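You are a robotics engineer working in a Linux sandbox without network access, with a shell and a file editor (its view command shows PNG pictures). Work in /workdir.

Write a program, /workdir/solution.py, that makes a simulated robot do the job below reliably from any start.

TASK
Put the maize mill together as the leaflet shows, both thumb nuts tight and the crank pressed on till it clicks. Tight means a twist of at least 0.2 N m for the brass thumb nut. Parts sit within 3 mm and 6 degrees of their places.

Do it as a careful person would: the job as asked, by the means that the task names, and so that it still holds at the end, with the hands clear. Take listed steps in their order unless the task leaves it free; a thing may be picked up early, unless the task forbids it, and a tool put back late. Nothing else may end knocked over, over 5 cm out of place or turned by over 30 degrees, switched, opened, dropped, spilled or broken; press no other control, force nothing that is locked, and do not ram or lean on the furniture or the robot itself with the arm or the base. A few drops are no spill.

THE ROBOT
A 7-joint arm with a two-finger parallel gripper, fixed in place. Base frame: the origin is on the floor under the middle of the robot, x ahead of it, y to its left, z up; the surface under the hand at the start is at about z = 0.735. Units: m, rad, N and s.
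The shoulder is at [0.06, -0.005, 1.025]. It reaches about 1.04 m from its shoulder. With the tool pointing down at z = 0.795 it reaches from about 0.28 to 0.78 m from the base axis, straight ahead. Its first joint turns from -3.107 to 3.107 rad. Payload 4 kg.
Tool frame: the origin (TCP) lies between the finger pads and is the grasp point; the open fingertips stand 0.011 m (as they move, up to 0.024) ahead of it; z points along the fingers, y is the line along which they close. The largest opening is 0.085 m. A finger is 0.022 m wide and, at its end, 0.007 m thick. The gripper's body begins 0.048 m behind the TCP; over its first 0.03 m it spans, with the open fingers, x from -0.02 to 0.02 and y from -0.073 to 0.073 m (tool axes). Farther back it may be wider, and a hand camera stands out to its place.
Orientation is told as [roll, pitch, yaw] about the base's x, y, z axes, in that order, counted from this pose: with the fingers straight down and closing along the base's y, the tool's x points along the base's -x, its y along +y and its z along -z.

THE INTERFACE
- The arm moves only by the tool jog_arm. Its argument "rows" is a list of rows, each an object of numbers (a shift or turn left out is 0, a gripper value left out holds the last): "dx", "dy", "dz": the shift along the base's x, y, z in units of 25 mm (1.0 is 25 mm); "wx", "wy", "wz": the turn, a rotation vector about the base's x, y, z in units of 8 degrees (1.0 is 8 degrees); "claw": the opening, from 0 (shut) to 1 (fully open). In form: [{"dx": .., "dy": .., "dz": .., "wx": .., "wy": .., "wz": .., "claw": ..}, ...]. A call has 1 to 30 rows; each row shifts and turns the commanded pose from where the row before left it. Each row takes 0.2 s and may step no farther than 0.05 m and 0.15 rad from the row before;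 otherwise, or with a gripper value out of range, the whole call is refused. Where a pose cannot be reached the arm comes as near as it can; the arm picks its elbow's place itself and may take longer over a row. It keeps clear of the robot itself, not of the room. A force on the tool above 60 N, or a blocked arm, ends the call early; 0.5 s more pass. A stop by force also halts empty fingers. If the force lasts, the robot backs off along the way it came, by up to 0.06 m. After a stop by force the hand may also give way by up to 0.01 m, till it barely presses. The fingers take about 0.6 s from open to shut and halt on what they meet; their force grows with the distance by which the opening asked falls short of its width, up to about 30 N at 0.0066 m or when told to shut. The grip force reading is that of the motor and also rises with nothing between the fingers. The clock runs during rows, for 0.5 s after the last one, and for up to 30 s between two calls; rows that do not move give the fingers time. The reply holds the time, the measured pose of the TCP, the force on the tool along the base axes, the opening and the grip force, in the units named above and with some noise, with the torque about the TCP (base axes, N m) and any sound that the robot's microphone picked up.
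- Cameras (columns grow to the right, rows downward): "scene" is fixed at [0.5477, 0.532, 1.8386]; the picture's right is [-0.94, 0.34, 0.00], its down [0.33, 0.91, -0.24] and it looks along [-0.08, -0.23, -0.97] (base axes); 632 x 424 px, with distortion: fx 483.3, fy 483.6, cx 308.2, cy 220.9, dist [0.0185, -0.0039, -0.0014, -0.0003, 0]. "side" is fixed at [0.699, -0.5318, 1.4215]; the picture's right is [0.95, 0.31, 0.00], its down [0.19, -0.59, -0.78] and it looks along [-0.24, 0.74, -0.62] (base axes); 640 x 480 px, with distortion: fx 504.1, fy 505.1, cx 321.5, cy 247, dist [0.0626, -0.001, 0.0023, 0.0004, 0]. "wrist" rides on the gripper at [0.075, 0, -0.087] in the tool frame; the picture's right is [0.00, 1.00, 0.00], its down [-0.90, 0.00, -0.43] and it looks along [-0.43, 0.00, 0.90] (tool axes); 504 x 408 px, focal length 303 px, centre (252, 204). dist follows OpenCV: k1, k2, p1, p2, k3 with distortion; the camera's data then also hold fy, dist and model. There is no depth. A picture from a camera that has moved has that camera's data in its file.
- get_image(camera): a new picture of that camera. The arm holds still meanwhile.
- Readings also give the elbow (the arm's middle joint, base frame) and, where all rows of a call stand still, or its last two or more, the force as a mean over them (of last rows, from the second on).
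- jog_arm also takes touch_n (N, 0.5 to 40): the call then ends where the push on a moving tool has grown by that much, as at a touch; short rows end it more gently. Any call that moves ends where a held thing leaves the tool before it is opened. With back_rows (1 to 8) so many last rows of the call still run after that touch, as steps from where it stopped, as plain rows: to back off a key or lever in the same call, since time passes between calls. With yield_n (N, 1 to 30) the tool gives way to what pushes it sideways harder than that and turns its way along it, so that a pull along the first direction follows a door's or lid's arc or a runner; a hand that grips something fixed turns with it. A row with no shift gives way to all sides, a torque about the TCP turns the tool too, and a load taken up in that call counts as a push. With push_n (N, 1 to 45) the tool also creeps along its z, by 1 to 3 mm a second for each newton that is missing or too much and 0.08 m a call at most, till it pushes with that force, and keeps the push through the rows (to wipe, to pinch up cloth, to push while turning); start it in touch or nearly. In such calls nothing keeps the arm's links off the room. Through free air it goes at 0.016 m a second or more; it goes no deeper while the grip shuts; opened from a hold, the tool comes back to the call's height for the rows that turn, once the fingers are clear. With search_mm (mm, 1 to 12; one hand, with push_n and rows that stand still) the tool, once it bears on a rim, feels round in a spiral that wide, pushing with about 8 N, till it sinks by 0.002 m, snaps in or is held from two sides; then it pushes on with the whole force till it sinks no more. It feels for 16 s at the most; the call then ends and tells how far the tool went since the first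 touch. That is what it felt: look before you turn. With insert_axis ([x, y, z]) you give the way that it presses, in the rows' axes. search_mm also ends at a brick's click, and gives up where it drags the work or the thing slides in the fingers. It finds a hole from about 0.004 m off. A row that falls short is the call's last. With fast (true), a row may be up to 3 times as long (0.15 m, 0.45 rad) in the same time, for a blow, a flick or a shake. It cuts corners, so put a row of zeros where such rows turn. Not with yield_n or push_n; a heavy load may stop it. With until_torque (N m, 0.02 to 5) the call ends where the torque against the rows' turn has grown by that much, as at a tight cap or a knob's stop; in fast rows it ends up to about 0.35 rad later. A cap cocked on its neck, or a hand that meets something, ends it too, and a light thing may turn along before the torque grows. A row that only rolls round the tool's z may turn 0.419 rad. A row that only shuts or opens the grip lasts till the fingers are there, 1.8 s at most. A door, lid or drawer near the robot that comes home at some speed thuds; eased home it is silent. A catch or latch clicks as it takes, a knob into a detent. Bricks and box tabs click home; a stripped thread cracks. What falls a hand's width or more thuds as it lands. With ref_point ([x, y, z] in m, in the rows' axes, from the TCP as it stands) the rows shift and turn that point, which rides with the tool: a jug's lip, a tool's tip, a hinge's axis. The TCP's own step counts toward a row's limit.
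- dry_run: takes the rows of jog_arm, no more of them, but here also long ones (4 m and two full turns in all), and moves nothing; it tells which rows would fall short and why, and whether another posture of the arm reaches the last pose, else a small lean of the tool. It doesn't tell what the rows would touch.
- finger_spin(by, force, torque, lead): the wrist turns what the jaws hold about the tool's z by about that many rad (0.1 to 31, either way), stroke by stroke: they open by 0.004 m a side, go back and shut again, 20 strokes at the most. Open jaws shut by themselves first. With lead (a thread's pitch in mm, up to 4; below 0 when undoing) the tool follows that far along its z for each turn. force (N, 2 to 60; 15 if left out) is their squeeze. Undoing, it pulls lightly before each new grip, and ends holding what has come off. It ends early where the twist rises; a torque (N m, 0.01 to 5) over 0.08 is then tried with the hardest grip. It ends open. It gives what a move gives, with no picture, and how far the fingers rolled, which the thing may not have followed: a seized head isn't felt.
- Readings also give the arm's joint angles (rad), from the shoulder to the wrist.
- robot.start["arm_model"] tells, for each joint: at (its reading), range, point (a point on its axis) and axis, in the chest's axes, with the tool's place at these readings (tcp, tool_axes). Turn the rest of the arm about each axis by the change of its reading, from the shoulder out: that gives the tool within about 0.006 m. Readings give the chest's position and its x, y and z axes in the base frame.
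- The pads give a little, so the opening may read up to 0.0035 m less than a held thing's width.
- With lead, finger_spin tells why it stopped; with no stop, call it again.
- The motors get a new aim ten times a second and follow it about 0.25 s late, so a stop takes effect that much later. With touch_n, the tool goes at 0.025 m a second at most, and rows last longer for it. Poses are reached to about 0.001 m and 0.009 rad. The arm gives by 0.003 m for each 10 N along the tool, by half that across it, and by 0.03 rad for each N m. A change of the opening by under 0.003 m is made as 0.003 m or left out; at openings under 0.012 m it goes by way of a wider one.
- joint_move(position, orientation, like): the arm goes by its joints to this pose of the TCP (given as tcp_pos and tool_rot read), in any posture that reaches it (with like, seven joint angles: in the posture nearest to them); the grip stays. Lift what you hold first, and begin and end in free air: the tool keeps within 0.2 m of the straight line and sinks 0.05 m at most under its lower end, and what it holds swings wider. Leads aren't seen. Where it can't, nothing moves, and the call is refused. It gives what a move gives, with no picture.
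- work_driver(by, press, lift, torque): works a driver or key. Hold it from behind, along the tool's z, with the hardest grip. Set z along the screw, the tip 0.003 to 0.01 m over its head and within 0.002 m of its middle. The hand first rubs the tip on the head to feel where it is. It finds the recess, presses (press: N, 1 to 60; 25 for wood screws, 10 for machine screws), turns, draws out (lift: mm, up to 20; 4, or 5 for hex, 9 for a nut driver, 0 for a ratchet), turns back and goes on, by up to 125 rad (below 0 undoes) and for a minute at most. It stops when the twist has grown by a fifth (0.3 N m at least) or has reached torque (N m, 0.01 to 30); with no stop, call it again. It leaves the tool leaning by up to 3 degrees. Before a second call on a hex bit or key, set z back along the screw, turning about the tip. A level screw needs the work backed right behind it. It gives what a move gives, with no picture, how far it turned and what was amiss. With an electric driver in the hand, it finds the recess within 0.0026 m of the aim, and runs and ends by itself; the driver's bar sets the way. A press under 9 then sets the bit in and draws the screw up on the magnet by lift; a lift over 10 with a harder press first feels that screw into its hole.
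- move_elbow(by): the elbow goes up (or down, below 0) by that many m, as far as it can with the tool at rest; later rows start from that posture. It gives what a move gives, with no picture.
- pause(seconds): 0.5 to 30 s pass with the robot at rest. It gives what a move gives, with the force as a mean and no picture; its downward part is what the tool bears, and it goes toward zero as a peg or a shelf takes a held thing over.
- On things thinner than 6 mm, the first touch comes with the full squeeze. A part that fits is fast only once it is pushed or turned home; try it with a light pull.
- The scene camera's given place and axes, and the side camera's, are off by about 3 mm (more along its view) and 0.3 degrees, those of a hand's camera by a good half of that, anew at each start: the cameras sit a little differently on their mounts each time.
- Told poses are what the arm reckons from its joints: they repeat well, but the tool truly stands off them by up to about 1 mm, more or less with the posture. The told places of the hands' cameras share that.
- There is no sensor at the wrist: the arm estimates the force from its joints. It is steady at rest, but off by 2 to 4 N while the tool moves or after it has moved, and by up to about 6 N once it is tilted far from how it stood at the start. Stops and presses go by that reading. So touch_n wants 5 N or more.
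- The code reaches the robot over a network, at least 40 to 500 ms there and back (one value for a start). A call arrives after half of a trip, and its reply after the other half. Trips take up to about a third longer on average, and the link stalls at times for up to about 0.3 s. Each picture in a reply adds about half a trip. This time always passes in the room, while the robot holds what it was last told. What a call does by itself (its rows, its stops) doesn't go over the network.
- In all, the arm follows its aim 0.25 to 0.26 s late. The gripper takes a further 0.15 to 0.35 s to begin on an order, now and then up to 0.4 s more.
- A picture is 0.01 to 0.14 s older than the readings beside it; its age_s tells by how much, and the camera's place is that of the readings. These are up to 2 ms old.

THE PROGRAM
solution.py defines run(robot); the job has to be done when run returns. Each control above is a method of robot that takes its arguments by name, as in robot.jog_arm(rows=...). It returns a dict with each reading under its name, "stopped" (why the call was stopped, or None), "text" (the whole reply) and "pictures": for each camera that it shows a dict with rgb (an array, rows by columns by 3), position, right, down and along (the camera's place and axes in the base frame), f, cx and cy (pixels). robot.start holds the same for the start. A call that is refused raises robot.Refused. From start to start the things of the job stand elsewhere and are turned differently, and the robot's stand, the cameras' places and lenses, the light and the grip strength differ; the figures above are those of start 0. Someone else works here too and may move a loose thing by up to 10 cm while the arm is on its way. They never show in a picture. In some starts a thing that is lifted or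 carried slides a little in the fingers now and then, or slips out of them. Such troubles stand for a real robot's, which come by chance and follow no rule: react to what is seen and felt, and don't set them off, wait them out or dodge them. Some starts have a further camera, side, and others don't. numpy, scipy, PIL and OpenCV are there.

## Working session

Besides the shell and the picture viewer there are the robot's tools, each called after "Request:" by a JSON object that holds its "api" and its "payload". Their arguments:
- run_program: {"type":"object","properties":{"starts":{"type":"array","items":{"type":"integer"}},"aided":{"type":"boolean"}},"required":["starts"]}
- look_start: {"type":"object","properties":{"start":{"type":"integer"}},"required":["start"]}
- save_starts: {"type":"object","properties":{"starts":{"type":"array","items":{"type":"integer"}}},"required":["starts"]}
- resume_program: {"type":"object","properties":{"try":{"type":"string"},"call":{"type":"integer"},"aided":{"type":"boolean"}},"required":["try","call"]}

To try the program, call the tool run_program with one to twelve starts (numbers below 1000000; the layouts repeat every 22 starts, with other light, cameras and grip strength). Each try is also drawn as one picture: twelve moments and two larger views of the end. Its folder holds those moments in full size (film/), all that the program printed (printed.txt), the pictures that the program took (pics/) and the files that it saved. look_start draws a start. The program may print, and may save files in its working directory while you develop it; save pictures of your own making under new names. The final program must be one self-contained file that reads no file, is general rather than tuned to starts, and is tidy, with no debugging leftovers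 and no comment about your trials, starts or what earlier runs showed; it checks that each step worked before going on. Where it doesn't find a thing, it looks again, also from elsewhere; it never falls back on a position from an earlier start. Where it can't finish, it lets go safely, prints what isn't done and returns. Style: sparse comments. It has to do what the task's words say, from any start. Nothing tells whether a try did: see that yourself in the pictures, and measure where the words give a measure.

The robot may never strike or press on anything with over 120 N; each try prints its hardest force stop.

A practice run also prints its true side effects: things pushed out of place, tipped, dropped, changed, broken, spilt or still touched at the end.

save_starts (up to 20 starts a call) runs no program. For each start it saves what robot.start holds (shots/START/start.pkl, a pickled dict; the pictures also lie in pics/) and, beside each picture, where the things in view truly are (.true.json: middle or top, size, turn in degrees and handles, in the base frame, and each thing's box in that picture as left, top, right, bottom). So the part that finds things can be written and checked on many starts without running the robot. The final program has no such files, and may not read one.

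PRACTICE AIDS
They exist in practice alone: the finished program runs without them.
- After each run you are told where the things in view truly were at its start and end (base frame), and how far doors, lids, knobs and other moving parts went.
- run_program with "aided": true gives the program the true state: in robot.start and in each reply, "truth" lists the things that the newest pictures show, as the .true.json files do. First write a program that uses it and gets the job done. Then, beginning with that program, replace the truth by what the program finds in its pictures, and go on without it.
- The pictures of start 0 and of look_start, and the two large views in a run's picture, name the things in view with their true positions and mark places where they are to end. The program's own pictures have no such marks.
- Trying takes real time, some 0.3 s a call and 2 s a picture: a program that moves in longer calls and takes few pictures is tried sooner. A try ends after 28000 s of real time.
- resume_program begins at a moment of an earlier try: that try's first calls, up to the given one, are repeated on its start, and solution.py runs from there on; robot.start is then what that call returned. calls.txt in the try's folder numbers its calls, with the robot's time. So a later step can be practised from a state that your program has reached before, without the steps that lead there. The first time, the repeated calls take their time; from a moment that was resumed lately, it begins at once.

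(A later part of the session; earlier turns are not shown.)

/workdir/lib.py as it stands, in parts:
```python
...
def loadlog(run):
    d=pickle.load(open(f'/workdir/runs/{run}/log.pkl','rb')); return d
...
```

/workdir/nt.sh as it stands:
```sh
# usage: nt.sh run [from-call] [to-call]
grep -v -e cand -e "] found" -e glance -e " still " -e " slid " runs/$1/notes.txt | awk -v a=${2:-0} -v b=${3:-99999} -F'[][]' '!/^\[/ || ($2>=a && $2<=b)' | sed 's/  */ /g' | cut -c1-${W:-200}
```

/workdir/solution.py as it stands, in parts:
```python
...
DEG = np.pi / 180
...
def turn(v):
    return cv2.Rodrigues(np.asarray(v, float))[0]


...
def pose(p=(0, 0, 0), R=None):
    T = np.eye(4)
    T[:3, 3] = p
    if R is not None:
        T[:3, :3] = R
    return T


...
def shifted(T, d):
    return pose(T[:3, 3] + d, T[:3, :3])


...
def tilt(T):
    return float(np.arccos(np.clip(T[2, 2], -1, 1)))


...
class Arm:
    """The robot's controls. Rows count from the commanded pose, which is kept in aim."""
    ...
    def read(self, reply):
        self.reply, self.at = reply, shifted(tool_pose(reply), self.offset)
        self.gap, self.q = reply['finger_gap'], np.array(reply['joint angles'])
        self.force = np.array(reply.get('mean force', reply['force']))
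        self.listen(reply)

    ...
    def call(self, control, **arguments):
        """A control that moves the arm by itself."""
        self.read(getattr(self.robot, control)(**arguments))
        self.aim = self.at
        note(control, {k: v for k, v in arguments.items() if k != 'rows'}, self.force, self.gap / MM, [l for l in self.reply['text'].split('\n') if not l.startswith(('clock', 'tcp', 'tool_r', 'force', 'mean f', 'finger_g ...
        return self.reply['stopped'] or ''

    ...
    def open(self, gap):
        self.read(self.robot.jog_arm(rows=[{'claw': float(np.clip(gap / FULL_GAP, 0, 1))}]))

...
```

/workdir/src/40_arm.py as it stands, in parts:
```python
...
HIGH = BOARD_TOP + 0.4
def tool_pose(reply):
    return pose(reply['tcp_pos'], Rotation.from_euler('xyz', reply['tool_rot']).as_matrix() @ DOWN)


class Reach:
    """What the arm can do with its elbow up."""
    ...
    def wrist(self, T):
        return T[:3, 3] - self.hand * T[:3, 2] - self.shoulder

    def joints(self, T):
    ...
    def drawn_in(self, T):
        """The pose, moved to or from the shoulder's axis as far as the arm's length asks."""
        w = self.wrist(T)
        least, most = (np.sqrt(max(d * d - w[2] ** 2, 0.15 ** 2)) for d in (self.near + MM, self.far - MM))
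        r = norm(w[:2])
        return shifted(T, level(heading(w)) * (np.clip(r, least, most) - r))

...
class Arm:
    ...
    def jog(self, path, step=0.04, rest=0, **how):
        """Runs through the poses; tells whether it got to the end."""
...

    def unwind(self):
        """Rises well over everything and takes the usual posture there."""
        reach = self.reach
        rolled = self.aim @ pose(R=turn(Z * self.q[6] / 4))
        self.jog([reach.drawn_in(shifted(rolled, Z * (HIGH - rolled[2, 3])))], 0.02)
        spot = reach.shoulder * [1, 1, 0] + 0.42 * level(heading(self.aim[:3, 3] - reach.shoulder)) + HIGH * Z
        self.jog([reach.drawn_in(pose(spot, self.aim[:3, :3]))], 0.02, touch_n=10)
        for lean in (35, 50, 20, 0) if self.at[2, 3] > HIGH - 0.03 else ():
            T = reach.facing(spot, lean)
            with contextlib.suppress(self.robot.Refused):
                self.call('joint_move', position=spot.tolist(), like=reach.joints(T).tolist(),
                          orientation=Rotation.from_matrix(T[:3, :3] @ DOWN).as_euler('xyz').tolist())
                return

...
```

```bash
cd /workdir && cat src/60_job.py
```

```text
# ---------------------------------------------------------------- the job

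NUT_TORQUE, PITCH = 0.3, 1.25  # N m, mm
CRANK_TOP, CRANK_PUSHES = 0.0177, (20, 27, 35, 42)
FIRM = [0.3, 0.3, 0.3, 0.2, 0.15, 0.5]  # how far a held part strays unless it slides: mm and degrees
# What each part slides into or onto, and how closely it has to follow that rather than the mill's axis.
GUIDES = {RING: (CHAMBER, 0.4), SPINDLE: (CHAMBER, 1), CONE: (SPINDLE, 1), HOPPER: (RING, 0.4), CRANK: (SPINDLE, 1)}
# Rows of pictures over the board: the row's y, the tool's lean and twist, each picture's x.
SURVEYS = [[(-0.035, 0, -90, np.linspace(-0.36, 0.36, 5)), (0.04, 25, -90, np.linspace(0.36, -0.36, 5))],
           [(-0.13, -10, 90, np.linspace(-0.45, 0.45, 6)), (0.03, 0, 90, np.linspace(0.4, -0.4, 4))]]


def apart(shape, T, U):
    """How far the shape's points lie apart at most between two poses."""
    return np.linalg.norm(put(T, shape.skin) - put(U, shape.skin), axis=1).max()


class Job:
    def __init__(self, robot):
        self.robot, self.arm = robot, Arm(robot)
        self.world = self.lens = None
        self.load = self.grip = self.hold = None  # the thing in the fingers, its grip, its pose in the tool's frame
        self.todo, self.sightings, self.searches = list(ORDER), [], 0

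    # -- moving

    def body(self):
        points = [block.skin(0.015) for block in hand_blocks(self.arm.gap)]
        return np.vstack(points + [put(self.hold, self.load.kind.shape.skin)] if self.load else points)

    def holds(self):
        return bool(self.load) and -min(6 * MM, 0.6 * self.grip.width) < self.arm.gap - self.grip.width < 8 * MM

    def feel(self):
        if self.load and not self.holds():
            raise Trouble(f'the {self.load.kind.name} slipped out of the fingers')

    def go(self, path, step, **how):
        """A move in free air."""
        arrived = self.arm.jog(path, step, **how)
        self.feel()
        if not arrived:
            raise Trouble('the arm was stopped on its way') if self.arm.reply['stopped'] else OutOfReach('the arm fell short')

    def pass_over(self, T):
        arm = self.arm
        path = self.world.route(arm.aim, arm.q[6], T, self.body(), self.world.heights(self.load))
        rise = path[0][2, 3] - arm.aim[2, 3]
        if rise > 2 * MM:
            self.go([arm.reach.drawn_in(shifted(arm.aim, z * Z)) for z in np.linspace(0, rise, int(rise / 0.015) + 2)[1:]], 0.03)
        ways = unit(np.diff([U[:3, 3] for U in path], axis=0))
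        for i in np.nonzero((ways[1:] * ways[:-1]).sum(1) < 0.7)[0][::-1]:
            path.insert(i + 1, path[i + 1])
        self.go(path, 0.03, rest=1)

    def travel(self, T):
        """Goes over what is in the way, to the lowest clear pose above T."""
        with contextlib.suppress(OutOfReach):
            self.pass_over(T)
            if not self.arm.tangled():
                return
        note('UNWIND', self.arm.q, self.arm.reach.joints(self.arm.at))  #D
        self.arm.unwind()
        try:
            self.pass_over(T)
        except OutOfReach:
            self.arm.reach.failed.append(T)
            raise

    def descend(self, T):
        """Comes down from where travel ends."""
        arm = self.arm
        drop = arm.aim[2, 3] - T[2, 3]
        self.go([arm.reach.drawn_in(shifted(T, z * Z)) for z in np.linspace(drop, 0, int(abs(drop) / 0.015) + 2)[1:]],
                0.02, touch_n=8)

    def let_go(self):
        arm = self.arm
        if self.load:
            self.load.T, self.load = arm.at @ self.hold, None
        arm.open(max(self.grip.opening, arm.gap))
        arm.jog([backed(arm.aim)], 0.008)
        self.grip = None

    def stand_clear(self):
        """Rises over what is near, and opens an empty hand."""
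        self.travel(self.arm.aim)
        if not self.load:
            self.arm.open(FULL_GAP)

    # -- looking

    def loaded(self, views):
        return [v.holding(self.load.kind.shape, self.hold) for v in views] if self.load else views

    def sweep(self, board, rows):
        arm, views = self.arm, []
        for v, lean, twist, stations in rows:
            for u in stations:
                T = board @ pose([u, v, 0.255], turn(lean * DEG * X) @ turn(twist * DEG * Z) @ DOWN)
                if not self.world:
                    arm.jog(arm.reach.between(arm.aim, arm.q[6], arm.reach.drawn_in(T))[1:], 0.05, rest=1)
                else:
                    with contextlib.suppress(OutOfReach):
                        self.travel(T)
                views.append(arm.look())
        return self.loaded(views)

    def begin(self):
        arm = self.arm
        scene = View(self.robot.start['pictures']['scene'])
        arm.open(FULL_GAP)
        arm.unwind()
        views = arm.calibrate(self.sweep(find_board([scene]), SURVEYS[0]))
        board = fit(BOARD, find_board(views + [scene]), views, [10, 10, 2, 0.1, 0.1, 2], reaches=(8, 5, 3, 2, 1.3, 1)).T
        self.world, self.lens = World(arm.reach, board, find_leaflet(views + [scene], board)), views[0]
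        self.survey(views)

    def survey(self, views=()):
        """Looks the table over, from further places too if anything is missing or in doubt."""
        views = views or self.sweep(self.world.board, SURVEYS[0])
        self.take_stock(views, 0.55)
        if self.world.missing():
            aside = min(self.searches, 1) * 0.04 * level(2.4 * self.searches)
            self.searches += 1
            self.take_stock(views + self.sweep(shifted(self.world.board, aside), SURVEYS[1]), 0.4)

    def still_there(self, thing, views):
        return fit(thing.kind.shape, thing.T, views, [2, 2, 1, 2, 2, 2], self.world.shapes(thing, self.load), (3, 1.5))

    def take_stock(self, views, least):
        """Forgets the things that are no longer seen where they were, and looks for what is missing."""
        world = self.world
        holders = [t for t in world.things if t.kind is HOLDER]
        if SPINDLE in world.missing():
            world.things += [Thing(SPINDLE, t.T) for t in holders]
        for thing in [t for t in world.things if not t.fitted and t.kind is not HOLDER and t is not self.load]:
            keep('stock', thing, self.still_there(thing, views), views, world.shapes(thing))  #D
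            if self.still_there(thing, views).score > 0.5:
                continue
            if thing.kind is FOOT:
                for _, T in find_parts(views, [FOOT], world.board, world.leaflet, [], 0.4):
                    world.update(thing, T)
            else:
                world.things.remove(thing)
        wanted = [STAND if kind is SPINDLE and not holders else kind for kind in world.missing()]
        known = [(t.kind, t.T) for t in world.things if t is not self.load]
        for kind, T in find_parts(views, wanted, world.board, world.leaflet, known, least):
            T = by_lugs(T, views) if kind is RING else T
            world.things += [Thing(k, T) for k in ((SPINDLE, HOLDER) if kind is STAND else (kind,))]

    def look_round(self, T, target, back):
        """Pictures of the target from either side of a tool pose, if possible in its attitude."""
        world, body, heights = self.world, self.body(), self.world.heights(self.load)
        plumb = pose(target, swing(T[:3, 2], -Z) @ T[:3, :3])
        views = []
        for U, more in ((T, 0), (plumb, 0.03), (world.reach.facing(target), 0.05)):
            for y in (-0.045, 0.045):
                spot = world.cleared(U @ pose([0, y, -back - more]), body, heights)
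                lens = self.lens.from_camera(spot @ MOUNT, spot)
                if len(views) < 2 and lens.within(lens.project(target), 30) and world.reach.strain(spot) < np.inf:
                    self.travel(spot)
                    views.append(self.arm.look())
        return views

    def measure(self, thing, views, wide):
        """Refines where a loose thing is."""
        world = self.world
        slabs = slabs_of(world.board, [(t.kind, t.T) for t in world.things])
        found = locate(thing.kind, thing.T, views, slabs, world.shapes(thing), wide)
        keep('measure', thing, found, views, world.shapes(thing))  #D
        scores = [s for s in found.scores if not np.isnan(s)]
        if not scores or np.mean(scores) < 0.42 - thing.kind.faint or scores[-1] < 0.3:
            world.things.remove(thing)
            raise Trouble(f'the {thing.kind.name} is not where it was')
        world.update(thing, by_lugs(found.T, views) if wide and thing.kind is RING else found.T)

    def glance(self, views):
        """Checks that the things in these views are still where they were."""
        for thing in [t for t in self.world.things if t.loose or t.kind is FOOT]:
            found = self.still_there(thing, views)
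            if found.count > 80 and found.score < 0.25:
                raise Trouble(f'the {thing.kind.name} has moved')

    def weigh_hold(self, views):
        """Fits the load to these views as it was held, and as it may have slid."""
        shape, before = self.load.kind.shape, self.hold
        views = [v.in_tool_frame() for v in views]
        tcp, down = put(inv(before), 0 * X), unit(-self.arm.at[2, :3] * [1, 0, 1])
        starts = [inv(self.grip.T)] + [turned(shifted(before, down * d * MM), turn(Y * a * DEG), 0 * X)
                                       for d in np.arange(-6, 25, 3) for a in (-8, 0, 8)]
        frame = np.c_[np.cross(Y, down), Y, down]
        still = fit(shape, before, views, FIRM, about=tcp)

        def likeliest(fits):
            return max(fits, key=lambda f: f.score - 2 * apart(shape, f.T, before))

        reaches = (5, 3, 2, 1.3, 1)
        slid = likeliest(fit(shape, before, views, [1, 0.4, 8, 0.5, 5, 1], (), reaches, tcp, frame, U) for U in starts)
        spun = [turned(slid.T, turn(slid.T[:3, 2] * a * DEG), 0 * X) for a in (-12, -6, 0, 6, 12) if self.load.kind.period]
        slid = likeliest([slid] + [fit(shape, U, views, [1.5, 0.4, 2, 0.7, 3, 2], (), reaches, tcp, frame) for U in spun])
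        keep('still', Thing(self.load.kind, before), still, views, [])  #D
        keep(' slid', Thing(self.load.kind, before), slid, views, [])  #D
        return still, slid

    def measure_hold(self, views, in_free_air=True):
        """Refines how the load sits in the fingers; tells whether it has slid."""
        arm, shape, before = self.arm, self.load.kind.shape, self.hold
        still, slid = self.weigh_hold(views[-1:])
        if in_free_air and slid.score > still.score + 0.08:
            # Edges behind the load can pass for a slide, but they shift when the hand does.
            here = arm.aim
            self.go([arm.reach.drawn_in(shifted(here, 0.02 * Z))], 0.01)
            views = [*views, arm.look()]
            arm.jog([here], 0.005, touch_n=8)
            still, slid = self.weigh_hold(views[-2:])
            note('SECOND LOOK', self.load.kind.name, np.array(still.scores), np.array(slid.scores))  #D
        if still.count > 40 and max(still.score, slid.score) < 0.28:
            raise Trouble(f'the {self.load.kind.name} is not seen in the fingers')
        moved = slid.score > still.score + 0.06 and min(np.subtract(slid.scores, still.scores)) > 0.03
        views = [v.in_tool_frame() for v in views]
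        if moved:
            scores = [fit(shape, T, views, [0] * 6, reaches=(1,)).scores for T in (before, slid.T)]
            views = [v for v, old, new in zip(views, *scores) if new >= old]
            note('SLID', self.load.kind.name, len(views), self.arm.gap / MM)  #D
        found = fit(shape, slid.T if moved else before, views, FIRM, about=put(inv(before), 0 * X))
        keep('hold', Thing(self.load.kind, before), found, views, [])  #D
        self.hold = found.T
        return moved

    def measure_foot(self, views):
        """Refines where the foot is. Unless it has clearly moved, its sightings are evened out."""
        world, foot, views = self.world, self.world.one(FOOT), self.loaded(views)
        self.sightings = [p for p in self.sightings if norm(p - foot.T[:3, 3]) < 4 * MM]
        usual = pose(np.median(self.sightings or [foot.T[:3, 3]], axis=0), upright(foot.T)[:3, :3])
        near, far = (fit(FOOT.shape, usual, views, [2, 2, 0.4, 0.05, 0.05, 1], world.shapes(foot, self.load), reaches,
                         about=0 * X) for reaches in ((1.3, 1), (4, 3, 2, 1.3, 1)))
        if far.score > max(near.score + 0.12, 0.4) and far.count > 400:
            self.sightings = []
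        found = near if len(self.sightings) > 2 else far
        keep('mill', foot, found, views, world.shapes(foot, self.load))  #D
        if found.score > 0.4:
            self.sightings.append(found.T[:3, 3])
            world.update(foot, pose((found.T[:3, 3] + np.median(self.sightings, axis=0)) / 2, found.T[:3, :3]))
        elif found.count > 400:
            raise Trouble('the mill has moved')

    def measure_guide(self, guide, views):
        world, views = self.world, self.loaded(views)
        found = fit(guide.kind.shape, upright(guide.T), views, [1, 1, 0.5, 1, 1, 1], world.shapes(guide, self.load),
                    (4, 3, 2, 1.3, 1), about=0 * X)
        keep('mill', guide, found, views, world.shapes(guide, self.load))  #D
        if found.score > 0.4:
            world.update(guide, found.T)

    def inspect(self, thing, side, least):
        """Looks for the part at and above its seat; tells whether it is seen and whether it sits well."""
        world, kind = self.world, thing.kind
        views = [self.arm.look()]
        self.stand_clear()
        views += self.look_round(self.arm.aim, put(world.seat(kind, side), kind.shape.middle), 0.02)
        world.things.remove(thing)
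        self.measure_foot(views)
        seat = max((world.seat(kind, side) @ S for S in SPINS[::12]), key=lambda T: T[:3, 0] @ thing.T[:3, 0])
        shape = kind.shape.above(49) if kind is CONE else kind.shape
        fits = []
        for rise in np.arange(0, kind.mouth - kind.seat + 0.003, 0.005):
            if not fits or fits[0].score < 0.55:
                fits.append(fit(shape, shifted(seat, rise * Z), views, [2, 2, 3, 2, 2, 3], world.shapes(),
                                (4, 3, 2, 1.3, 1), about=0 * X))
        found = max(fits, key=lambda f: f.score + 0.08 * (f is fits[0]))
        keep('seat', Thing(kind, seat), found, views, world.shapes())  #D
        off = inv(seat) @ found.T
        note('SEATED', kind.name, found.score, off[:3, 3] / MM, turn_of(off[:3, :3]) / DEG)  #D
        if found.score < least:
            return False, False
        play = 4 * MM if kind.on_rod else 2.4 * MM  # a rod holds a part closer than the eye can tell
        sits = norm(off[:2, 3]) < play and off[2, 3] < 2.5 * MM and norm(turn_of(off[:3, :3])) < 5 * DEG
        thing.T = shifted(found.T, -Z * off[2, 3] * sits)
        world.things.append(thing)
        return True, sits

    # -- handling

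    def take(self, move):
        """Grips the thing, unless a close look shows that the move has to be planned anew."""
        arm, world, thing, grip = self.arm, self.world, move.thing, move.grip
        thing.T = move.source
        arm.open(FULL_GAP)
        views = self.look_round(thing.T @ grip.T, thing.middle, 0.07)
        self.measure(thing, views, True)
        self.glance(views)
        if (apart(thing.kind.shape, thing.T, move.source) > 5 * MM
                or world.access(thing.kind, thing.T, grip, 0.03, world.cloud(thing)) == np.inf):
            return False
        self.travel(backed(thing.T @ grip.T))
        arm.open(grip.opening)
        self.descend(backed(thing.T @ grip.T))
        arm.settle(backed(thing.T @ grip.T), within=MM)
        self.measure(thing, views + [arm.look()], False)
        T, self.grip = thing.T @ grip.T, grip
        self.go([shifted(arm.aim, T[:3, 3] - arm.at[:3, 3])], 0.004, touch_n=7)
        arm.settle(pose(T[:3, 3], arm.at[:3, :3]))
        arm.open(0)
        note('gripped', thing.kind.name, arm.gap / MM, grip.width / MM, arm.reply['grasp_force'], arm.force)  #D
        if abs(arm.gap - grip.width) > min(4 * MM, 0.6 * grip.width):
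            raise Trouble(f'the {thing.kind.name} is not in the fingers')
        off = inv(T) @ arm.at
        self.load, self.hold = thing, inv(grip.T @ pose(off[:3, 3] * [1, 0, 1], turn(turn_of(off[:3, :3]) * Y)))
        return True

    def lift(self):
        self.go([self.arm.reach.drawn_in(shifted(self.arm.aim, 0.02 * Z))], 0.004)
        self.measure_hold([self.arm.look()])

    def height(self):
        """Of the held part over the board."""
        return (self.arm.at @ self.hold)[2, 3] - self.world.one(FOOT).T[2, 3]

    def sink(self, to, step, touch):
        """Straight down until the held part is at a height; tells whether it got there untouched."""
        arm = self.arm
        free = arm.jog([shifted(arm.aim, Z * (to - self.height()))], step, touch_n=touch)
        note('  sink', to / MM, free, self.height() / MM, arm.force, np.array(arm.reply['ft_torque']), arm.gap / MM)  #D
        return free

    def set_down(self, place):
        arm, thing = self.arm, self.load
        self.travel(shifted(place, 0.03 * Z) @ inv(self.hold))
        self.measure_hold([arm.look()])
        self.descend(shifted(place, 0.015 * Z) @ inv(self.hold))
        self.measure_hold([arm.look()])
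        arm.settle(shifted(place, 0.006 * Z) @ inv(self.hold), within=MM)
        self.sink(place[2, 3] - BOARD_TOP - 0.006, MM, 5)
        self.let_go()
        thing.T = place

    def put_aside(self):
        """Sets the load on the board, gently even if it is not known how it sits in the fingers."""
        arm, world, thing = self.arm, self.world, self.load
        grip, cloud = Grip(inv(self.hold), self.grip.width, 0), world.cloud(thing)
        now = resting(thing.kind.shape, (arm.at @ self.hold)[:3, :3])
        places = world.roomy_places(thing, STANDING) + world.roomy_places(thing, LYING)
        costs = [world.access(thing.kind, P, grip, 0.02, cloud) + 5 * tilt(P) for P in places]
        place = places[np.argmin(costs)] if min(costs, default=np.inf) < np.inf else shifted(now, world.roomy_spots(thing)[0])
        self.travel(shifted(place, 0.04 * Z) @ inv(self.hold))
        self.sink(place[2, 3] - BOARD_TOP - 0.01, 2 * MM, 5)
        self.let_go()
        thing.T = place

    def line_up(self, place):
        """Brings the held part just over what guides it to its place."""
        arm, world, kind = self.arm, self.world, self.load.kind
        foot, (guide, share) = world.one(FOOT), GUIDES.get(kind, (FOOT, 0))
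        place = inv(foot.T) @ place

        def over(height):
            T, U = shifted(upright(foot.T @ place), (kind.mouth - kind.seat + height) * Z), world.one(guide).T
            return shifted(T, -share * U[:3, :2] @ put(inv(U), T[:3, 3])[:2]) @ inv(self.hold)

        views = self.look_round(over(0.02), (over(0) @ self.hold)[:3, 3], 0.01)
        self.measure_foot(views)
        self.travel(over(0.02))
        views.append(arm.look())
        self.measure_hold(views)
        self.descend(over(0.012))
        for _ in range(4):
            views.append(arm.look())
            slid = self.measure_hold(views[-2:])
            self.measure_foot(views)
            if guide is not FOOT:
                self.measure_guide(world.one(guide), views)
            arm.settle(over(0.012 if slid else 0.004), self.hold[:3, 3])
            if not slid:
                return

    def lower(self):
        """Slides the held part down; tells whether it came to bear on its seat, or on the thread or catch above that."""
        arm, kind = self.arm, self.load.kind
        stop = kind.mouth - 0.007 if kind in (NUT, CRANK) else kind.seat
        entered = kind.mouth - (0.02 if kind.on_rod else 0.006)
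        stretches = (max(entered, stop + 0.003), 1.2 * MM), (stop + 0.005, 4 * MM), (kind.seat - 0.008, MM)
        arm.clicked = False
        for _ in range(3):
            missed = all(self.height() < to + MM or self.sink(to, step, 7) for to, step in stretches)
            self.feel()
            if missed:
                return False
            if self.height() > stop + 2.5 * MM:
                self.measure_hold([arm.look()], in_free_air=False)
            if self.height() < stop + 2.5 * MM:
                return True
            arm.call('jog_arm', rows=[{}] * 5, push_n=10, search_mm=4, insert_axis=[0, 0, -1])
            note('  searched', self.height() / MM)  #D
        return False

    def insert(self, place):
        for _ in range(3):
            self.line_up(place)
            if self.lower():
                return
            note('MISSED', self.load.kind.name)  #D
        raise Trouble(f'the {self.load.kind.name} does not go to its place')

    def tighten(self):
        for _ in range(6):
            if 'torque' in self.arm.call('finger_spin', by=31, force=15, torque=NUT_TORQUE, lead=PITCH):
                return
        raise Trouble('the nut does not come tight')

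    def press_home(self, crank):
        """Presses on the crank's hub with shut fingers, harder and harder, until it clicks."""
        arm = self.arm
        self.travel(arm.aim)
        arm.open(0)
        T = pose(put(crank.T, CRANK_TOP * Z) + (tip_reach(0) + 0.008) * Z, upright(arm.aim @ pose(R=DOWN))[:3, :3] @ DOWN)
        self.travel(T)
        self.descend(T)
        arm.settle(T, within=MM)
        arm.jog([shifted(arm.aim, -0.016 * Z)], MM, touch_n=6)
        for force in CRANK_PUSHES:
            if not arm.clicked:
                arm.call('jog_arm', rows=[{}] * 6, push_n=force)
                note('  pressed', force, arm.at[2, 3] / MM, arm.clicked)  #D
        arm.jog([shifted(arm.aim, 0.03 * Z)], 3 * MM)
        if not arm.clicked:
            raise Trouble('the crank does not click')

    # -- the steps

    def choose(self, kind, side):
        world = self.world
        begun = world.over_seat(kind, side, 0.01)
        things = [begun] if begun else [t for t in world.things if t.kind is kind and t.loose]
        if not things:
            raise Trouble(f'no {kind.name} is to be seen')
        move = world.next_move(things, world.seat(kind, side))
        if not move:
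            for thing in things:
                self.measure(thing, self.look_round(world.reach.facing(thing.middle), thing.middle, 0.1), True)
            raise Trouble(f'the {kind.name} cannot be gripped')
        note('PLAN', move.thing.kind.name, side, move.final, move.cost, 'lean', 180 - tilt(move.source @ move.grip.T) / DEG, 'from', move.thing.middle, tilt(move.thing.T) / DEG, 'to', move.place[:3, 3], tilt(move.place) / DEG)  #D
        return move

    def attempt(self, kind, side):
        """One go at bringing a part of this kind to its seat, or nearer to that."""
        thing = self.world.over_seat(kind, side, 0.01)
        if not (thing and kind is CRANK):
            move = self.choose(kind, side)
            if not self.take(move):
                return
            if kind is NUT and move.thing is thing and move.final:
                self.lower()
            else:
                self.lift()
                if not move.final:
                    return self.set_down(move.place)
                self.insert(move.place)
            thing = move.thing
            if kind is NUT:
                self.tighten()
            self.let_go()
        if kind is CRANK:
            self.press_home(thing)
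        elif not self.inspect(thing, side, 0.35)[1]:
            raise Trouble(f'the {kind.name} does not sit at its place')
        thing.fitted = True

    def recover(self, kind, side):
        """Finds out how things stand after a step that went wrong, and frees the hand."""
        if self.grip and not self.holds():
            self.let_go()
        thing = FOOT not in self.world.missing() and not self.load and self.world.over_seat(kind, side, 0.03)
        if thing:
            seen, sits = self.inspect(thing, side, 0.46)
            thing.fitted = sits and kind not in (NUT, CRANK)
            if seen:
                return
        self.stand_clear()
        self.survey()
        if self.load:
            self.put_aside()

    def fit_part(self, kind, side):
        fitted, troubles, shaken = sum(t.fitted for t in self.world.things), 0, False
        for _ in range(48):
            try:
                if shaken:
                    self.recover(kind, side)
                else:
                    self.attempt(kind, side)
                shaken = False
            except (Trouble, self.robot.Refused) as trouble:
                note('TROUBLE', trouble)  #D
                troubles, shaken = troubles + 1, True
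                if troubles > 9:
                    raise
            if sum(t.fitted for t in self.world.things) > fitted:
                return
        raise Trouble(f'the {kind.name} could not be got hold of')

    def work(self):
        if not resumed(self):  #D
            self.begin()
        while self.todo:
            if skip(self): continue  #D
            self.fit_part(*self.todo[0])
            self.todo.pop(0)

    def withdraw(self):
        """Leaves the hand empty and clear of everything."""
        try:
            if self.holds():
                self.put_aside()
        finally:
            if self.grip:
                self.let_go()
        if self.world:
            self.travel(shifted(self.arm.aim, 0.05 * Z))


def run(robot):
    job = Job(robot)
    for stage in (job.work, job.withdraw):
        try:
            stage()
        except (Trouble, robot.Refused) as trouble:
            note('GIVEN UP', trouble)  #D
            print('Stopped:', trouble)
    if job.todo:
        print('Not fitted:', ', '.join(kind.name for kind, _ in job.todo))
```

```bash
cd /workdir && W=170 sh nt.sh 020_start140 20 58; python - <<'E'
from lib import *
d=loadlog('020_start140')
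for i in (48,49,50,51,52):
    n,k,r=d['log'][i]
    print(i,n,{a:b for a,b in k.items() if a!='rows'},k['rows'][:2]); print(r['text'][:900]); print()
E
```

```text
[24] mount 0.87 [-0.5 -0.56 0.3 ] [-0.08 0.13 0.13]
[24] PRELUDE nut 0 None
[24] PRELUDE nut 1 None
[24] PRELUDE ring 0 [0.17 0.53 0.77]
[26] UNWIND [ 1.15 0.8 -0.76 2.35 2.27 1. -2.51] [ 1.7 0.63 0. 2.36 -0.56 -0.65 0.11]
[29] joint_move {'position': [0.09509496937340474, 0.4167131936625285, 1.1440000000000001], 'like': [1.4988414675759167, -0.1649403924934063, 0.0, 1.871130238149284, -6.8
[32] UNWIND [ 0.89 0.79 -0.67 2.45 2.58 0.93 -2.57] [ 1.4 0.65 0. 2.46 -0.18 -0.75 0. ]
[35] joint_move {'position': [0.16978588941377148, 0.40449269750252725, 1.1440000000000001], 'like': [1.318396663651046, -0.16494039249340653, 0.0, 1.8711302381492836, 2.
[37] #0 measure ring 0.72 [0.76 0.71] 466 moved [-0.67 0.53 -0.02 0.02 -0.05 -0.19]
[41] settled 1 [0.38 0.06 0.03] [ 1.01 3.48 -5.89]
[42] #1 measure ring 0.72 [0.7 0.76 0.74] 675 moved [-0.14 -0.09 -0.25 -0.03 0.02 -0.31]
[43] settled 0 [-0.12 -0.13 -0.07] [0. 0. 0.]
[44] gripped ring 46.40 47.00 30.20 [-0.78 -0.84 0.35]
[46] #4 hold ring 0.69 [0.73] 189 moved [-0.21 -0.21 0.17 0.05 -0.02 0.22]
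[48] halted reach [ 0.8 1.9 -3. ] [ 2.01 0.74 0.33 2.09 -1.45 -0.43 3.04] [3.08 1.12 8.19]
[48] UNWIND [ 2.01 0.74 0.33 2.09 -1.45 -0.43 3.04] [ 1.78 0.72 0. 2.07 1.68 0.65 -0.03]
[49] halted reach [ 0.8 2. -3.2] [ 2.01 0.74 0.33 2.09 -1.45 -0.43 3.04] [ 0.1 0. -323.64]
[50] halted reach [ 0.8 2. -3.1] [ 2.01 0.74 0.33 2.09 -1.45 -0.43 3.04] [ 15.42 103.06 -323.64]
[51] halted reach [ 0.9 1.8 -3.2] [ 2.01 0.73 0.33 2.09 -1.45 -0.43 3.05] [3.08 1.32 9.73]
[51] PRELUDE failed the arm fell short
[52] UNWIND [ 2.01 0.73 0.33 2.09 -1.45 -0.43 3.05] [ 1.78 0.72 0. 2.07 1.68 0.65 -0.03]
[53] halted reach [ 0.9 1.7 -3.2] [ 2.01 0.73 0.33 2.09 -1.45 -0.43 3.05] [ 0. -0.1 -323.24]
[54] halted reach [ 0.9 1.8 -3.2] [ 2.01 0.73 0.33 2.09 -1.45 -0.43 3.05] [ 15.41 103.05 -323.24]
[56] halted reach [ 1. 1.8 -3.2] [ 2.01 0.74 0.33 2.09 -1.45 -0.43 3.04] [ 0.1 0. -5.53]
[56] UNWIND [ 2.01 0.74 0.33 2.09 -1.45 -0.43 3.04] [ 1.78 0.72 0. 2.07 1.68 0.65 -0.03]
[57] halted reach [ 0.9 1.8 -3. ] [ 2.01 0.73 0.33 2.09 -1.45 -0.43 3.05] [ 0. 0.2 -323.14]
[58] halted reach [ 0.8 1.8 -3.1] [ 2.01 0.73 0.33 2.09 -1.45 -0.43 3.05] [ 15.47 103.26 -323.24]
48 jog_arm {} [{'dx': 0.0, 'dy': 0.0, 'dz': 0.0, 'wx': -0.0, 'wy': 0.0, 'wz': 0.0}, {'dx': -0.031613, 'dy': -0.019835, 'dz': 0.0, 'wx': -0.257577, 'wy': -0.545748, 'wz': 0.454678}]
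clock: 126.2
tcp_pos: [0.1421, 0.5154, 0.82]
tool_rot: [0.457, -0.627, 0.024]
force: [0.8, 1.9, -3.0]
ft_torque: [-0.3, 0.32, -0.04]
finger_gap: 0.0464
grasp_force: 29.8
joint angles: [2.007, 0.737, 0.332, 2.091, -1.452, -0.435, 3.044]
elbow: [-0.055, 0.26, 1.3351]
out of reach, approached as far as the arm can: row 25 (row 25: the arm would meet the robot's body; short by 0.001 m and 0.052 rad)
joints allow a turn about the tool's z of: [6.109, 0.0]
chest position: [0.0, -0.0, 1.0249]
chest axes: [[1.0, 0.0, 0.0], [0.0, 1.0, 0.0], [0.0, 0.0, 1.0]]

49 jog_arm {} [{'dx': 0.0, 'dy': 0.0, 'dz': 0.761732, 'wx': 0.165357, 'wy': 0.145479, 'wz': -0.23298}, {'dx': 0.0, 'dy': 0.0, 'dz': 0.761732, 'wx': 0.165357, 'wy': 0.145479, 'wz': -0.23298}]
clock: 127.0
tcp_pos: [0.1422, 0.5154, 0.8201]
tool_rot: [0.459, -0.627, 0.024]
force: [0.8, 2.0, -3.2]
ft_torque: [-0.29, 0.31, -0.05]
finger_gap: 0.0464
grasp_force: 29.8
joint angles: [2.007, 0.737, 0.332, 2.091, -1.452, -0.435, 3.042]
elbow: [-0.055, 0.26, 1.3351]
out of reach, approached as far as the arm can: row 1 (row 1: the arm would meet the robot's body; short by 0.019 m and 0.052 rad)
joints allow a turn about the tool's z of: [6.109, 0.0]
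chest position: [0.0, -0.0, 1.0249]
chest axes: [[1.0, 0.0, 0.0], [0.0, 1.0, 0.0], [0.0, 0.0, 1.0]]

50 jog_arm {'touch_n': 10} [{'dx': -0.036288, 'dy': -0.242266, 'dz': 0.761496, 'wx': 0.0, 'wy': 0.0, 'wz': 0.0}, {'dx': -0.036288, 'dy': -0.242266, 'dz': 0.761496, 'wx': 0.0, 'wy': 0.0, 'wz': 0.0}]
clock: 127.7
tcp_pos: [0.1422, 0.5155, 0.8201]
tool_rot: [0.459, -0.627, 0.024]
force: [0.8, 2.0, -3.1]
ft_torque: [-0.29, 0.32, -0.04]
finger_gap: 0.0464
grasp_force: 30.6
joint angles: [2.007, 0.737, 0.332, 2.091, -1.452, -0.435, 3.042]
elbow: [-0.055, 0.26, 1.3351]
out of reach, approached as far as the arm can: row 1 (row 1: the arm would meet the robot's body; short by 0.02 m and 0.0 rad)
joints allow a turn about the tool's z of: [6.109, 0.0]
chest position: [0.0, -0.0, 1.0249]
chest axes: [[1.0, 0.0, 0.0], [0.0, 1.0, 0.0], [0.0, 0.0, 1.0]]

51 jog_arm {} [{'dx': 0.0, 'dy': 0.0, 'dz': 0.044578, 'wx': -0.0, 'wy': 0.0, 'wz': 0.0}, {'dx': -0.021169, 'dy': -0.008138, 'dz': -0.07697, 'wx': -0.329934, 'wy': -0.316749, 'wz': 0.349887}]
clock: 128.7
tcp_pos: [0.1421, 0.5156, 0.8205]
tool_rot: [0.459, -0.627, 0.024]
force: [0.9, 1.8, -3.2]
ft_torque: [-0.28, 0.29, -0.07]
finger_gap: 0.0464
grasp_force: 30.0
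joint angles: [2.007, 0.735, 0.332, 2.091, -1.454, -0.435, 3.046]
elbow: [-0.055, 0.2591, 1.336]
out of reach, approached as far as the arm can: row 2 (row 2: the arm would meet the robot's body; short by 0.002 m and 0.087 rad)
joints allow a turn about the tool's z of: [6.109, 0.0]
chest position: [0.0, -0.0, 1.0249]
chest axes: [[1.0, 0.0, 0.0], [0.0, 1.0, 0.0], [0.0, 0.0, 1.0]]

52 jog_arm {} [{'dx': 0.0, 'dy': 0.0, 'dz': 0.0, 'wx': -0.0, 'wy': 0.0, 'wz': 0.0}, {'dx': 0.0, 'dy': 0.0, 'dz': 0.0, 'wx': 0.0, 'wy': 0.0, 'wz': 0.0}]
clock: 129.8
tcp_pos: [0.1421, 0.5155, 0.8205]
tool_rot: [0.459, -0.627, 0.024]
force: [0.9, 1.7, -3.2]
mean force: [0.89, 1.77, -3.18]
ft_torque: [-0.27, 0.28, -0.07]
finger_gap: 0.0464
grasp_force: 30.2
joint angles: [2.007, 0.735, 0.332, 2.091, -1.454, -0.435, 3.046]
elbow: [-0.055, 0.2599, 1.3359]
joints allow a turn about the tool's z of: [6.109, 0.0]
chest position: [0.0, -0.0, 1.0249]
chest axes: [[1.0, 0.0, 0.0], [0.0, 1.0, 0.0], [0.0, 0.0, 1.0]]
```

```bash
cd /workdir && cat exp3.py; python - <<'E'
from lib import *
import collections
for run in ['020_start118','020_start120','020_start151','020_start140']:
    d=loadlog(run)
    print('==',run)
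    last=None
    for i,(n,k,r) in enumerate(d['log']):
        t=r.get('text','') if isinstance(r,dict) else ''
        for l in t.split('\n'):
            if 'out of reach' in l:
                key=re.sub(r'[\d.]+','',l)+str(np.round(r['joint angles'],1))
                if key!=last: print(i,np.round(r['tcp_pos'],2),np.round(r['joint angles'],2),l[48:150])
                last=key
E
```

```text
def note(*a): pass
def run(robot):
    np.set_printoptions(precision=2, suppress=True, linewidth=200)
    st = dict(robot.start)
    if 'arm_model' not in st:
        import pickle
        s0 = pickle.load(open('/workdir/runs/014_start115/log.pkl','rb'))['log'][0][2]
        st['arm_model'] = s0['arm_model']
    class R: pass
    r = R(); r.start = st; r.jog_arm = robot.jog_arm; r.joint_move = robot.joint_move
    arm = Arm(r); reach = arm.reach
    def tell(s): print(s, 'p', arm.at[:3,3], 'lean', round(180 - tilt(arm.at)/DEG), 'q', arm.q, 'nom', reach.joints(arm.at), 'clock', arm.reply['clock'])
    def jm(T, like):
        try:
            arm.call('joint_move', position=T[:3,3].tolist(), orientation=Rotation.from_matrix(T[:3,:3] @ DOWN.T).as_euler('xyz').tolist(), like=list(map(float, like)))
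            print('   ', [l for l in arm.reply['text'].split('\n') if not l.startswith(('clock', 'tcp', 'tool_r', 'force', 'mean f', 'finger_g', 'joint a', 'elbow', 'chest', 'ft_', 'grasp'))])
        except robot.Refused as e:
            print('    refused', e)
        tell('jm')
    tell('start')
    up = shifted(arm.aim, Z * (1.12 - arm.aim[2,3]))
    print(arm.jog([reach.drawn_in(up)], 0.03)); tell('up')
    h = heading(arm.at[:3,3] - reach.shoulder)
    p = reach.shoulder * [1,1,0] + 0.42 * level(h) + 1.12 * Z
    print(arm.jog([reach.drawn_in(pose(p, arm.aim[:3,:3]))], 0.03)); tell('in')
    T = pose(p, turn(Z * h) @ turn(np.pi * Z) @ DOWN)
    jm(T, reach.joints(T))
    q = reach.joints(T)
    U = pose(p, turn(Z * h) @ turn(-30*DEG*Y) @ turn(np.pi * Z) @ DOWN); jm(U, reach.joints(U))
    U = pose(p, turn(Z * h) @ turn(-60*DEG*Y) @ turn(np.pi * Z) @ DOWN); jm(U, reach.joints(U))
    U = pose(p, turn(Z * h) @ turn(45*DEG*X) @ turn(2.5 * Z) @ DOWN); q = reach.joints(U); jm(U, q)
    jm(U, [*q[:4], wrap(q[4] + np.pi), -q[5], wrap(q[6] + np.pi)])
    jm(U, q)
    jm(U, [*q[:4], wrap(q[4] + np.pi), -q[5], wrap(q[6] + np.pi)])
    jm(T, reach.joints(T))
== 020_start118
51 [0.14 0.52 0.81] [ 1.99  0.76  0.29  2.07 -1.47 -0.48  3.06] row 26 (row 26: the arm would meet the robot's body; short by 0.001 m and 0.105 rad)
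52 [0.14 0.52 0.82] [ 1.99  0.75  0.29  2.08 -1.46 -0.48  3.05] row 1 (row 1: the arm would meet the robot's body; short by 0.017 m and 0.035 rad)
124 [0.15 0.51 0.83] [ 1.96  0.7   0.29  2.08 -1.6  -0.46  3.05] row 3 (row 3: the arm would meet the robot's body; short by 0.004 m and 0.035 rad)
125 [0.15 0.51 0.85] [ 1.62  0.65 -0.19  2.07 -1.54 -0.74  3.05] row 2 (row 2: joint 7 at its end (1 is at the shoulder); short by 0.018 m and 0.035 rad)
126 [0.15 0.5  0.87] [ 1.7   0.58 -0.08  2.1  -1.59 -0.69  3.08] row 2 (row 2: joint 7 at its end (1 is at the shoulder); short by 0.018 m and 0.017 rad)
136 [ 0.61 -0.01  1.13] [ 0.06  0.78  0.06  0.44 -3.05 -2.05  0.66] row 8 (row 8: joint 5, 6 at its end (1 is at the shoulder); short by 0.02 m and 0.017 rad)
151 [0.43 0.44 1.  ] [ 0.46  1.26 -1.95  1.01 -1.65 -2.04  3.06] row 9 (row 9: joint 6, 7 at its end (1 is at the shoulder); short by 0.004 m and 0.087 rad)
154 [0.33 0.38 1.1 ] [ 0.36  1.   -1.92  1.21 -2.04 -2.05  3.06] row 12 (row 12: joint 6, 7 at its end (1 is at the shoulder); short by 0.007 m and 0.087 rad)
156 [0.33 0.38 1.1 ] [ 0.37  1.   -1.92  1.21 -2.04 -2.05  3.06] row 2 (row 2: joint 6, 7 at its end (1 is at the shoulder); short by 0.009 m and 0.07 rad)
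159 [0.26 0.44 1.1 ] [ 0.59  1.   -1.89  1.13 -2.01 -2.05  3.06] row 11 (row 11: joint 6, 7 at its end (1 is at the shoulder); short by 0.005 m and 0.035 rad)
== 020_start120
383 [0.29 0.37 0.83] [ 1.13  1.02 -0.76  2.14 -1.53 -1.6   3.06] row 22 (row 22: joint 7 at its end (1 is at the shoulder); short by 0.002 m and 0.07 rad)
384 [0.29 0.37 1.12] [ 0.71  0.69 -1.55  1.85 -1.73 -2.05  3.06] row 15 (row 15: joint 6, 7 at its end (1 is at the shoulder); short by 0.011 m and 0.017 rad)
385 [0.28 0.37 1.12] [ 0.7   0.67 -1.56  1.85 -1.74 -2.05  3.06] row 1 (row 1: joint 6, 7 at its end (1 is at the shoulder); short by 0.009 m and 0.0 rad)
386 [0.28 0.37 1.12] [ 0.71  0.68 -1.55  1.86 -1.74 -2.05  3.06] row 2 (row 2: joint 6, 7 at its end (1 is at the shoulder); short by 0.005 m and 0.07 rad)
411 [0.64 0.15 1.  ] [-0.12  1.26 -1.94  0.91 -1.61 -2.05  3.06] row 8 (row 8: joint 6, 7 at its end (1 is at the shoulder); short by 0.022 m and 0.0 rad)
414 [0.64 0.11 1.02] [-0.17  1.21 -1.91  0.86 -1.65 -2.05  3.06] row 10 (row 10: joint 6, 7 at its end (1 is at the shoulder); short by 0.005 m and 0.017 rad)
416 [0.7  0.15 1.  ] [-0.24  1.36 -2.12  1.05 -1.46 -1.82  3.06] row 5 (row 5: joint 7 at its end (1 is at the shoulder); short by 0.025 m and 0.105 rad)
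== 020_start151
231 [0.11 0.36 0.85] [ 1.52  0.75 -0.77  2.37  1.49  1.29  0.17] row 15 (row 15: the arm would meet the robot's body; short by 0.003 m and 0.0 rad)
235 [0.11 0.38 0.98] [ 1.5   0.07 -0.37  2.26  0.98  0.71  0.12] row 17 (row 17: the arm would meet the robot's body; short by 0.01 m and 0.07 rad)
== 020_start140
48 [0.14 0.52 0.82] [ 2.01  0.74  0.33  2.09 -1.45 -0.44  3.04] row 25 (row 25: the arm would meet the robot's body; short by 0.001 m and 0.052 rad)
84 [0.16 0.51 0.83] [ 2.    0.7   0.37  2.11 -1.49 -0.39  3.05] row 2 (row 2: the arm would meet the robot's body; short by 0.006 m and 0.017 rad)
87 [0.16 0.51 0.83] [ 2.02  0.7   0.4   2.11 -1.49 -0.38  3.05] row 1 (row 1: the arm would meet the robot's body; short by 0.004 m and 0.0 rad)
124 [0.16 0.51 0.83] [ 2.02  0.7   0.4   2.11 -1.52 -0.38  3.07] row 2 (row 2: the arm would meet the robot's body; short by 0.007 m and 0.087 rad)
```

```bash
cd /workdir && cat > exp4.py <<'E'
def note(*a): pass
def run(robot):
    import pickle
    np.set_printoptions(precision=2, suppress=True, linewidth=200)
    st = dict(robot.start)
    log = pickle.load(open('/workdir/runs/020_start140/log.pkl','rb'))['log']
    if 'arm_model' not in st:
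        st['arm_model'] = log[0][2]['arm_model']
    class R: pass
    r = R(); r.start = st; r.jog_arm = robot.jog_arm; r.joint_move = robot.joint_move; r.move_elbow = robot.move_elbow
    arm = Arm(r); reach = arm.reach
    def tell(s): print(s, 'p', arm.at[:3,3], 'lean', round(180 - tilt(arm.at)/DEG), 'q', arm.q, 'elb', arm.reply['elbow'], [l for l in arm.reply['text'].split('\n') if 'reach' in l])
    def dry(name, rows):
        try:
            print(name, '|', robot.dry_run(rows=rows)['text'].replace('\n', ' ')[:330])
        except robot.Refused as e:
            print(name, 'refused', e)
    tell('start')
    z = arm.at[:3,2]
    def row(shift, spin): return dict(zip(('dx','dy','dz','wx','wy','wz'), np.r_[np.array(shift)/0.025, np.array(spin)/(8*DEG)].round(5).tolist()))
    dry('roll+', [row(0*X, z*0.1)]*8)
    dry('roll-', [row(0*X, -z*0.1)]*8)
    dry('up', [row(0.015*Z, 0*X)]*8)
    dry('x', [row(0.015*X, 0*X)]*8)
    dry('-x', [row(-0.015*X, 0*X)]*8)
    dry('y', [row(0.015*Y, 0*X)]*8)
    dry('-y', [row(-0.015*Y, 0*X)]*8)
    back = [{k: -v for k, v in q.items()} for q in log[48][1]['rows'][:24]][::-1]
    dry('back', back)
    arm.call('move_elbow', by=0.1); tell('elbow')
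    dry('up', [row(0.015*Z, 0*X)]*8)
    dry('up roll', [row(0.015*Z, 0.05*z)]*18)
    arm.read(robot.jog_arm(rows=back)); tell('back')
E
cat src/[0-4]*.py exp4.py > solution.py; sed -n 46,52p runs/020_start140/calls.txt | cut -c1-150
```

```text
46 118.1 s get_image
47 119.4 s jog_arm
48 126.2 s jog_arm
49 127.0 s jog_arm
50 127.7 s jog_arm
51 128.7 s jog_arm
52 129.8 s jog_arm
```

Request:
{"api": "resume_program", "payload": {"try": "020_start140", "call": 48}}

```text
start 140: the program ran to its end; ended at 133 s after 12 calls; force stops 0; side effects: mill ring is still touched; picture: runs/021_start140/film.png
truly, at the start (base frame, m): mill foot middle [0.443, 0.418, 0.843], turned -45.0 degrees; enamel meal cup middle [0.195, 0.416, 0.769], turned -34.0 degrees; mill chamber middle [0.257, 0.76, 0.758], turned 33.0 degrees; grinding ring middle [0.161, 0.533, 0.759], turned -20.0 degrees; mill spindle middle [0.787, 0.217, 0.813], turned -45.0 degrees; grinding cone middle [0.067, 0.566, 0.769], turned 53.0 degrees; mill hopper middle [0.584, 0.293, 0.772], turned -61.0 degrees; mill bridge middle [0.668, 0.147, 0.755], turned -40.0 degrees; short mill pillar middle [0.357, 0.291, 0.775], turned -60.0 degrees; long mill pillar middle [0.253, 0.589, 0.785], turned -45.0 degrees; short mill pillar middle [0.281, 0.36, 0.775], turned 117.0 degrees; long mill pillar middle [0.162, 0.682, 0.785], turned -45.0 degrees; mill crank middle [0.557, 0.128, 0.756], turned 162.0 degrees; brass thumb nut middle [0.754, 0.248, 0.751], turned 173.0 degrees; brass thumb nut middle [0.475, 0.256, 0.751], turned 163.0 degrees; mill parts board middle [0.428, 0.404, 0.745], turned -45.0 degrees
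truly, at the end (base frame, m): mill foot middle [0.443, 0.418, 0.843], turned -45.0 degrees; enamel meal cup middle [0.195, 0.416, 0.769], turned -34.0 degrees; mill chamber middle [0.257, 0.76, 0.758], turned 33.0 degrees; grinding ring middle [0.162, 0.533, 0.783], turned -18.0 degrees; mill spindle middle [0.787, 0.217, 0.813], turned -45.0 degrees; grinding cone middle [0.067, 0.566, 0.769], turned 53.0 degrees; mill hopper middle [0.584, 0.293, 0.772], turned -61.0 degrees; mill bridge middle [0.668, 0.147, 0.755], turned -40.0 degrees; short mill pillar middle [0.357, 0.291, 0.775], turned -60.0 degrees; long mill pillar middle [0.253, 0.589, 0.785], turned -45.0 degrees; short mill pillar middle [0.281, 0.36, 0.775], turned 117.0 degrees; long mill pillar middle [0.162, 0.682, 0.785], turned -45.0 degrees; mill crank middle [0.557, 0.128, 0.756], turned 162.0 degrees; brass thumb nut middle [0.754, 0.248, 0.751], turned 173.0 degrees; brass thumb nut middle [0.475, 0.256, 0.751], turned 163.0 degrees; mill parts board middle [0.428, 0.404, 0.745], turned -45.0 degrees
truly, parts that move: meter cupboard door turns from 0 (shut) to 105 (open) degrees: 0 at the start, 0 to 0 on the way, 0 at the end
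start p [0.14 0.52 0.82] lean 43 q [ 2.01  0.74  0.33  2.09 -1.45 -0.43  3.04] elb [-0.055, 0.26, 1.3351] ["out of reach, approached as far as the arm can: row 25 (row 25: the arm would meet the robot's body; short by 0.001 m and 0.052 rad)"]
roll+ | every row is in reach
roll- | would fall short: row 1, 2, 3, 4, 5, 6, 7, 8 (row 1: the arm would meet the robot's body; short by 0.0 m and 0.105 rad; another posture of the arm reaches the last pose)
up | would fall short: row 1, 2, 3, 4, 5, 6, 7, 8 (row 1: the arm would meet the robot's body; short by 0.015 m and 0.0 rad; another posture of the arm reaches the last pose)
x | every row is in reach
-x | would fall short: row 1, 2, 3, 4, 5, 6, 7, 8 (row 1: the arm would meet the robot's body; short by 0.015 m and 0.0 rad; another posture of the arm reaches the last pose)
y | would fall short: row 1, 2, 3, 4, 5, 6, 7, 8 (row 1: the arm would meet the robot's body; short by 0.015 m and 0.0 rad; another posture of the arm reaches the last pose)
-y | would fall short: row 3, 4, 5, 6, 7, 8 (row 3: the arm would meet the robot's body; short by 0.006 m and 0.0 rad; another posture of the arm reaches the last pose)
back | every row is in reach
elbow p [0.14 0.52 0.82] lean 43 q [ 2.01  0.74  0.33  2.09 -1.45 -0.43  3.04] elb [-0.055, 0.26, 1.3351] ['out of reach, approached as far as the arm can: row 1']
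up | would fall short: row 1, 2, 3, 4, 5, 6, 7, 8 (row 1: the arm would meet the robot's body; short by 0.015 m and 0.0 rad; another posture of the arm reaches the last pose)
up roll | would fall short: row 1, 2, 3, 4, 5, 6, 7, 8, 9, 10, 11, 12, 13, 14, 15, 16, 17, 18 (row 1: the arm would meet the robot's body; short by 0.014 m and 0.052 rad; another posture of the arm reaches the last pose)
back p [0.16 0.53 0.8 ] lean 45 q [ 1.11  0.83 -0.53  2.27 -0.61 -0.84  0.58] elb [0.2041, 0.2739, 1.3099] []
```

```bash
cd /workdir && cp -r src src_bak5 && python - <<'E'
p='src/40_arm.py'; s=open(p).read()
old=s[s.index("    def unwind(self):"):s.index("        spot = reach.shoulder")]
new='''    def ease(self):
        """Turns the wrist's last two joints some way off their stops."""
        q6, q7 = self.q[5:]
        bend = np.sign(q6) * np.clip(abs(q6) - 1.5, 0, 0.4)
        self.jog([self.aim @ pose(R=turn(Z * q7) @ turn(Y * bend) @ turn(-0.8 * Z * q7))], touch_n=10)

    def unwind(self):
        """Rises well over everything and takes the usual posture there."""
        reach = self.reach
        for _ in range(6):
            if self.jog([reach.drawn_in(shifted(self.aim, Z * (HIGH - self.aim[2, 3])))], 0.02):
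                break
            self.ease()
'''
s=s.replace(old,new); open(p,'w').write(s)
E
python - <<'E'
from lib import *
np.set_printoptions(precision=2,suppress=True)
d=loadlog('020_start140'); R=Reach(d['log'][0][2])
for i in (5,20,43):
    r=d['log'][i][2]
    if 'joint angles' not in r: continue
    T=tool_pose(r); q=R.joints(T); q6,q7=q[5:]
    w=R.wrist(T)+R.shoulder
    U=T@pose(R=turn(Z*q7)@turn(Y*0.3)@turn(-0.8*Z*q7)); U[:3,3]=w+R.hand*U[:3,2]
    print(q,R.joints(U))
E
cat > exp4.py <<'E'
def note(*a): print(*[np.round(x,2) if isinstance(x,np.ndarray) else x for x in a])
def run(robot):
    import pickle
    np.set_printoptions(precision=2, suppress=True, linewidth=200)
    st = dict(robot.start)
    log = pickle.load(open('/workdir/runs/020_start140/log.pkl','rb'))['log']
    if 'arm_model' not in st:
        st['arm_model'] = log[0][2]['arm_model']
    class R: pass
    r = R(); r.start = st; r.jog_arm = robot.jog_arm; r.joint_move = robot.joint_move; r.Refused = robot.Refused
    arm = Arm(r); reach = arm.reach
    def tell(s): print(s, 'p', arm.at[:3,3], 'lean', round(180 - tilt(arm.at)/DEG), 'q', arm.q, 'elb', arm.reply['elbow'], [l for l in arm.reply['text'].split('\n') if 'reach' in l])
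    tell('start')
    arm.unwind()
    tell('end')
E
cat src/[0-4]*.py exp4.py > solution.py
```

```text
[ 1.44  0.88  0.    0.64 -0.    1.62 -0.65] [ 1.44  0.88  0.    0.64 -0.    1.32 -0.52]
[ 1.51  0.83  0.    2.27 -0.31 -0.74  0.02] [ 1.51  0.83  0.    2.27 -0.31 -1.04  0.02]
```

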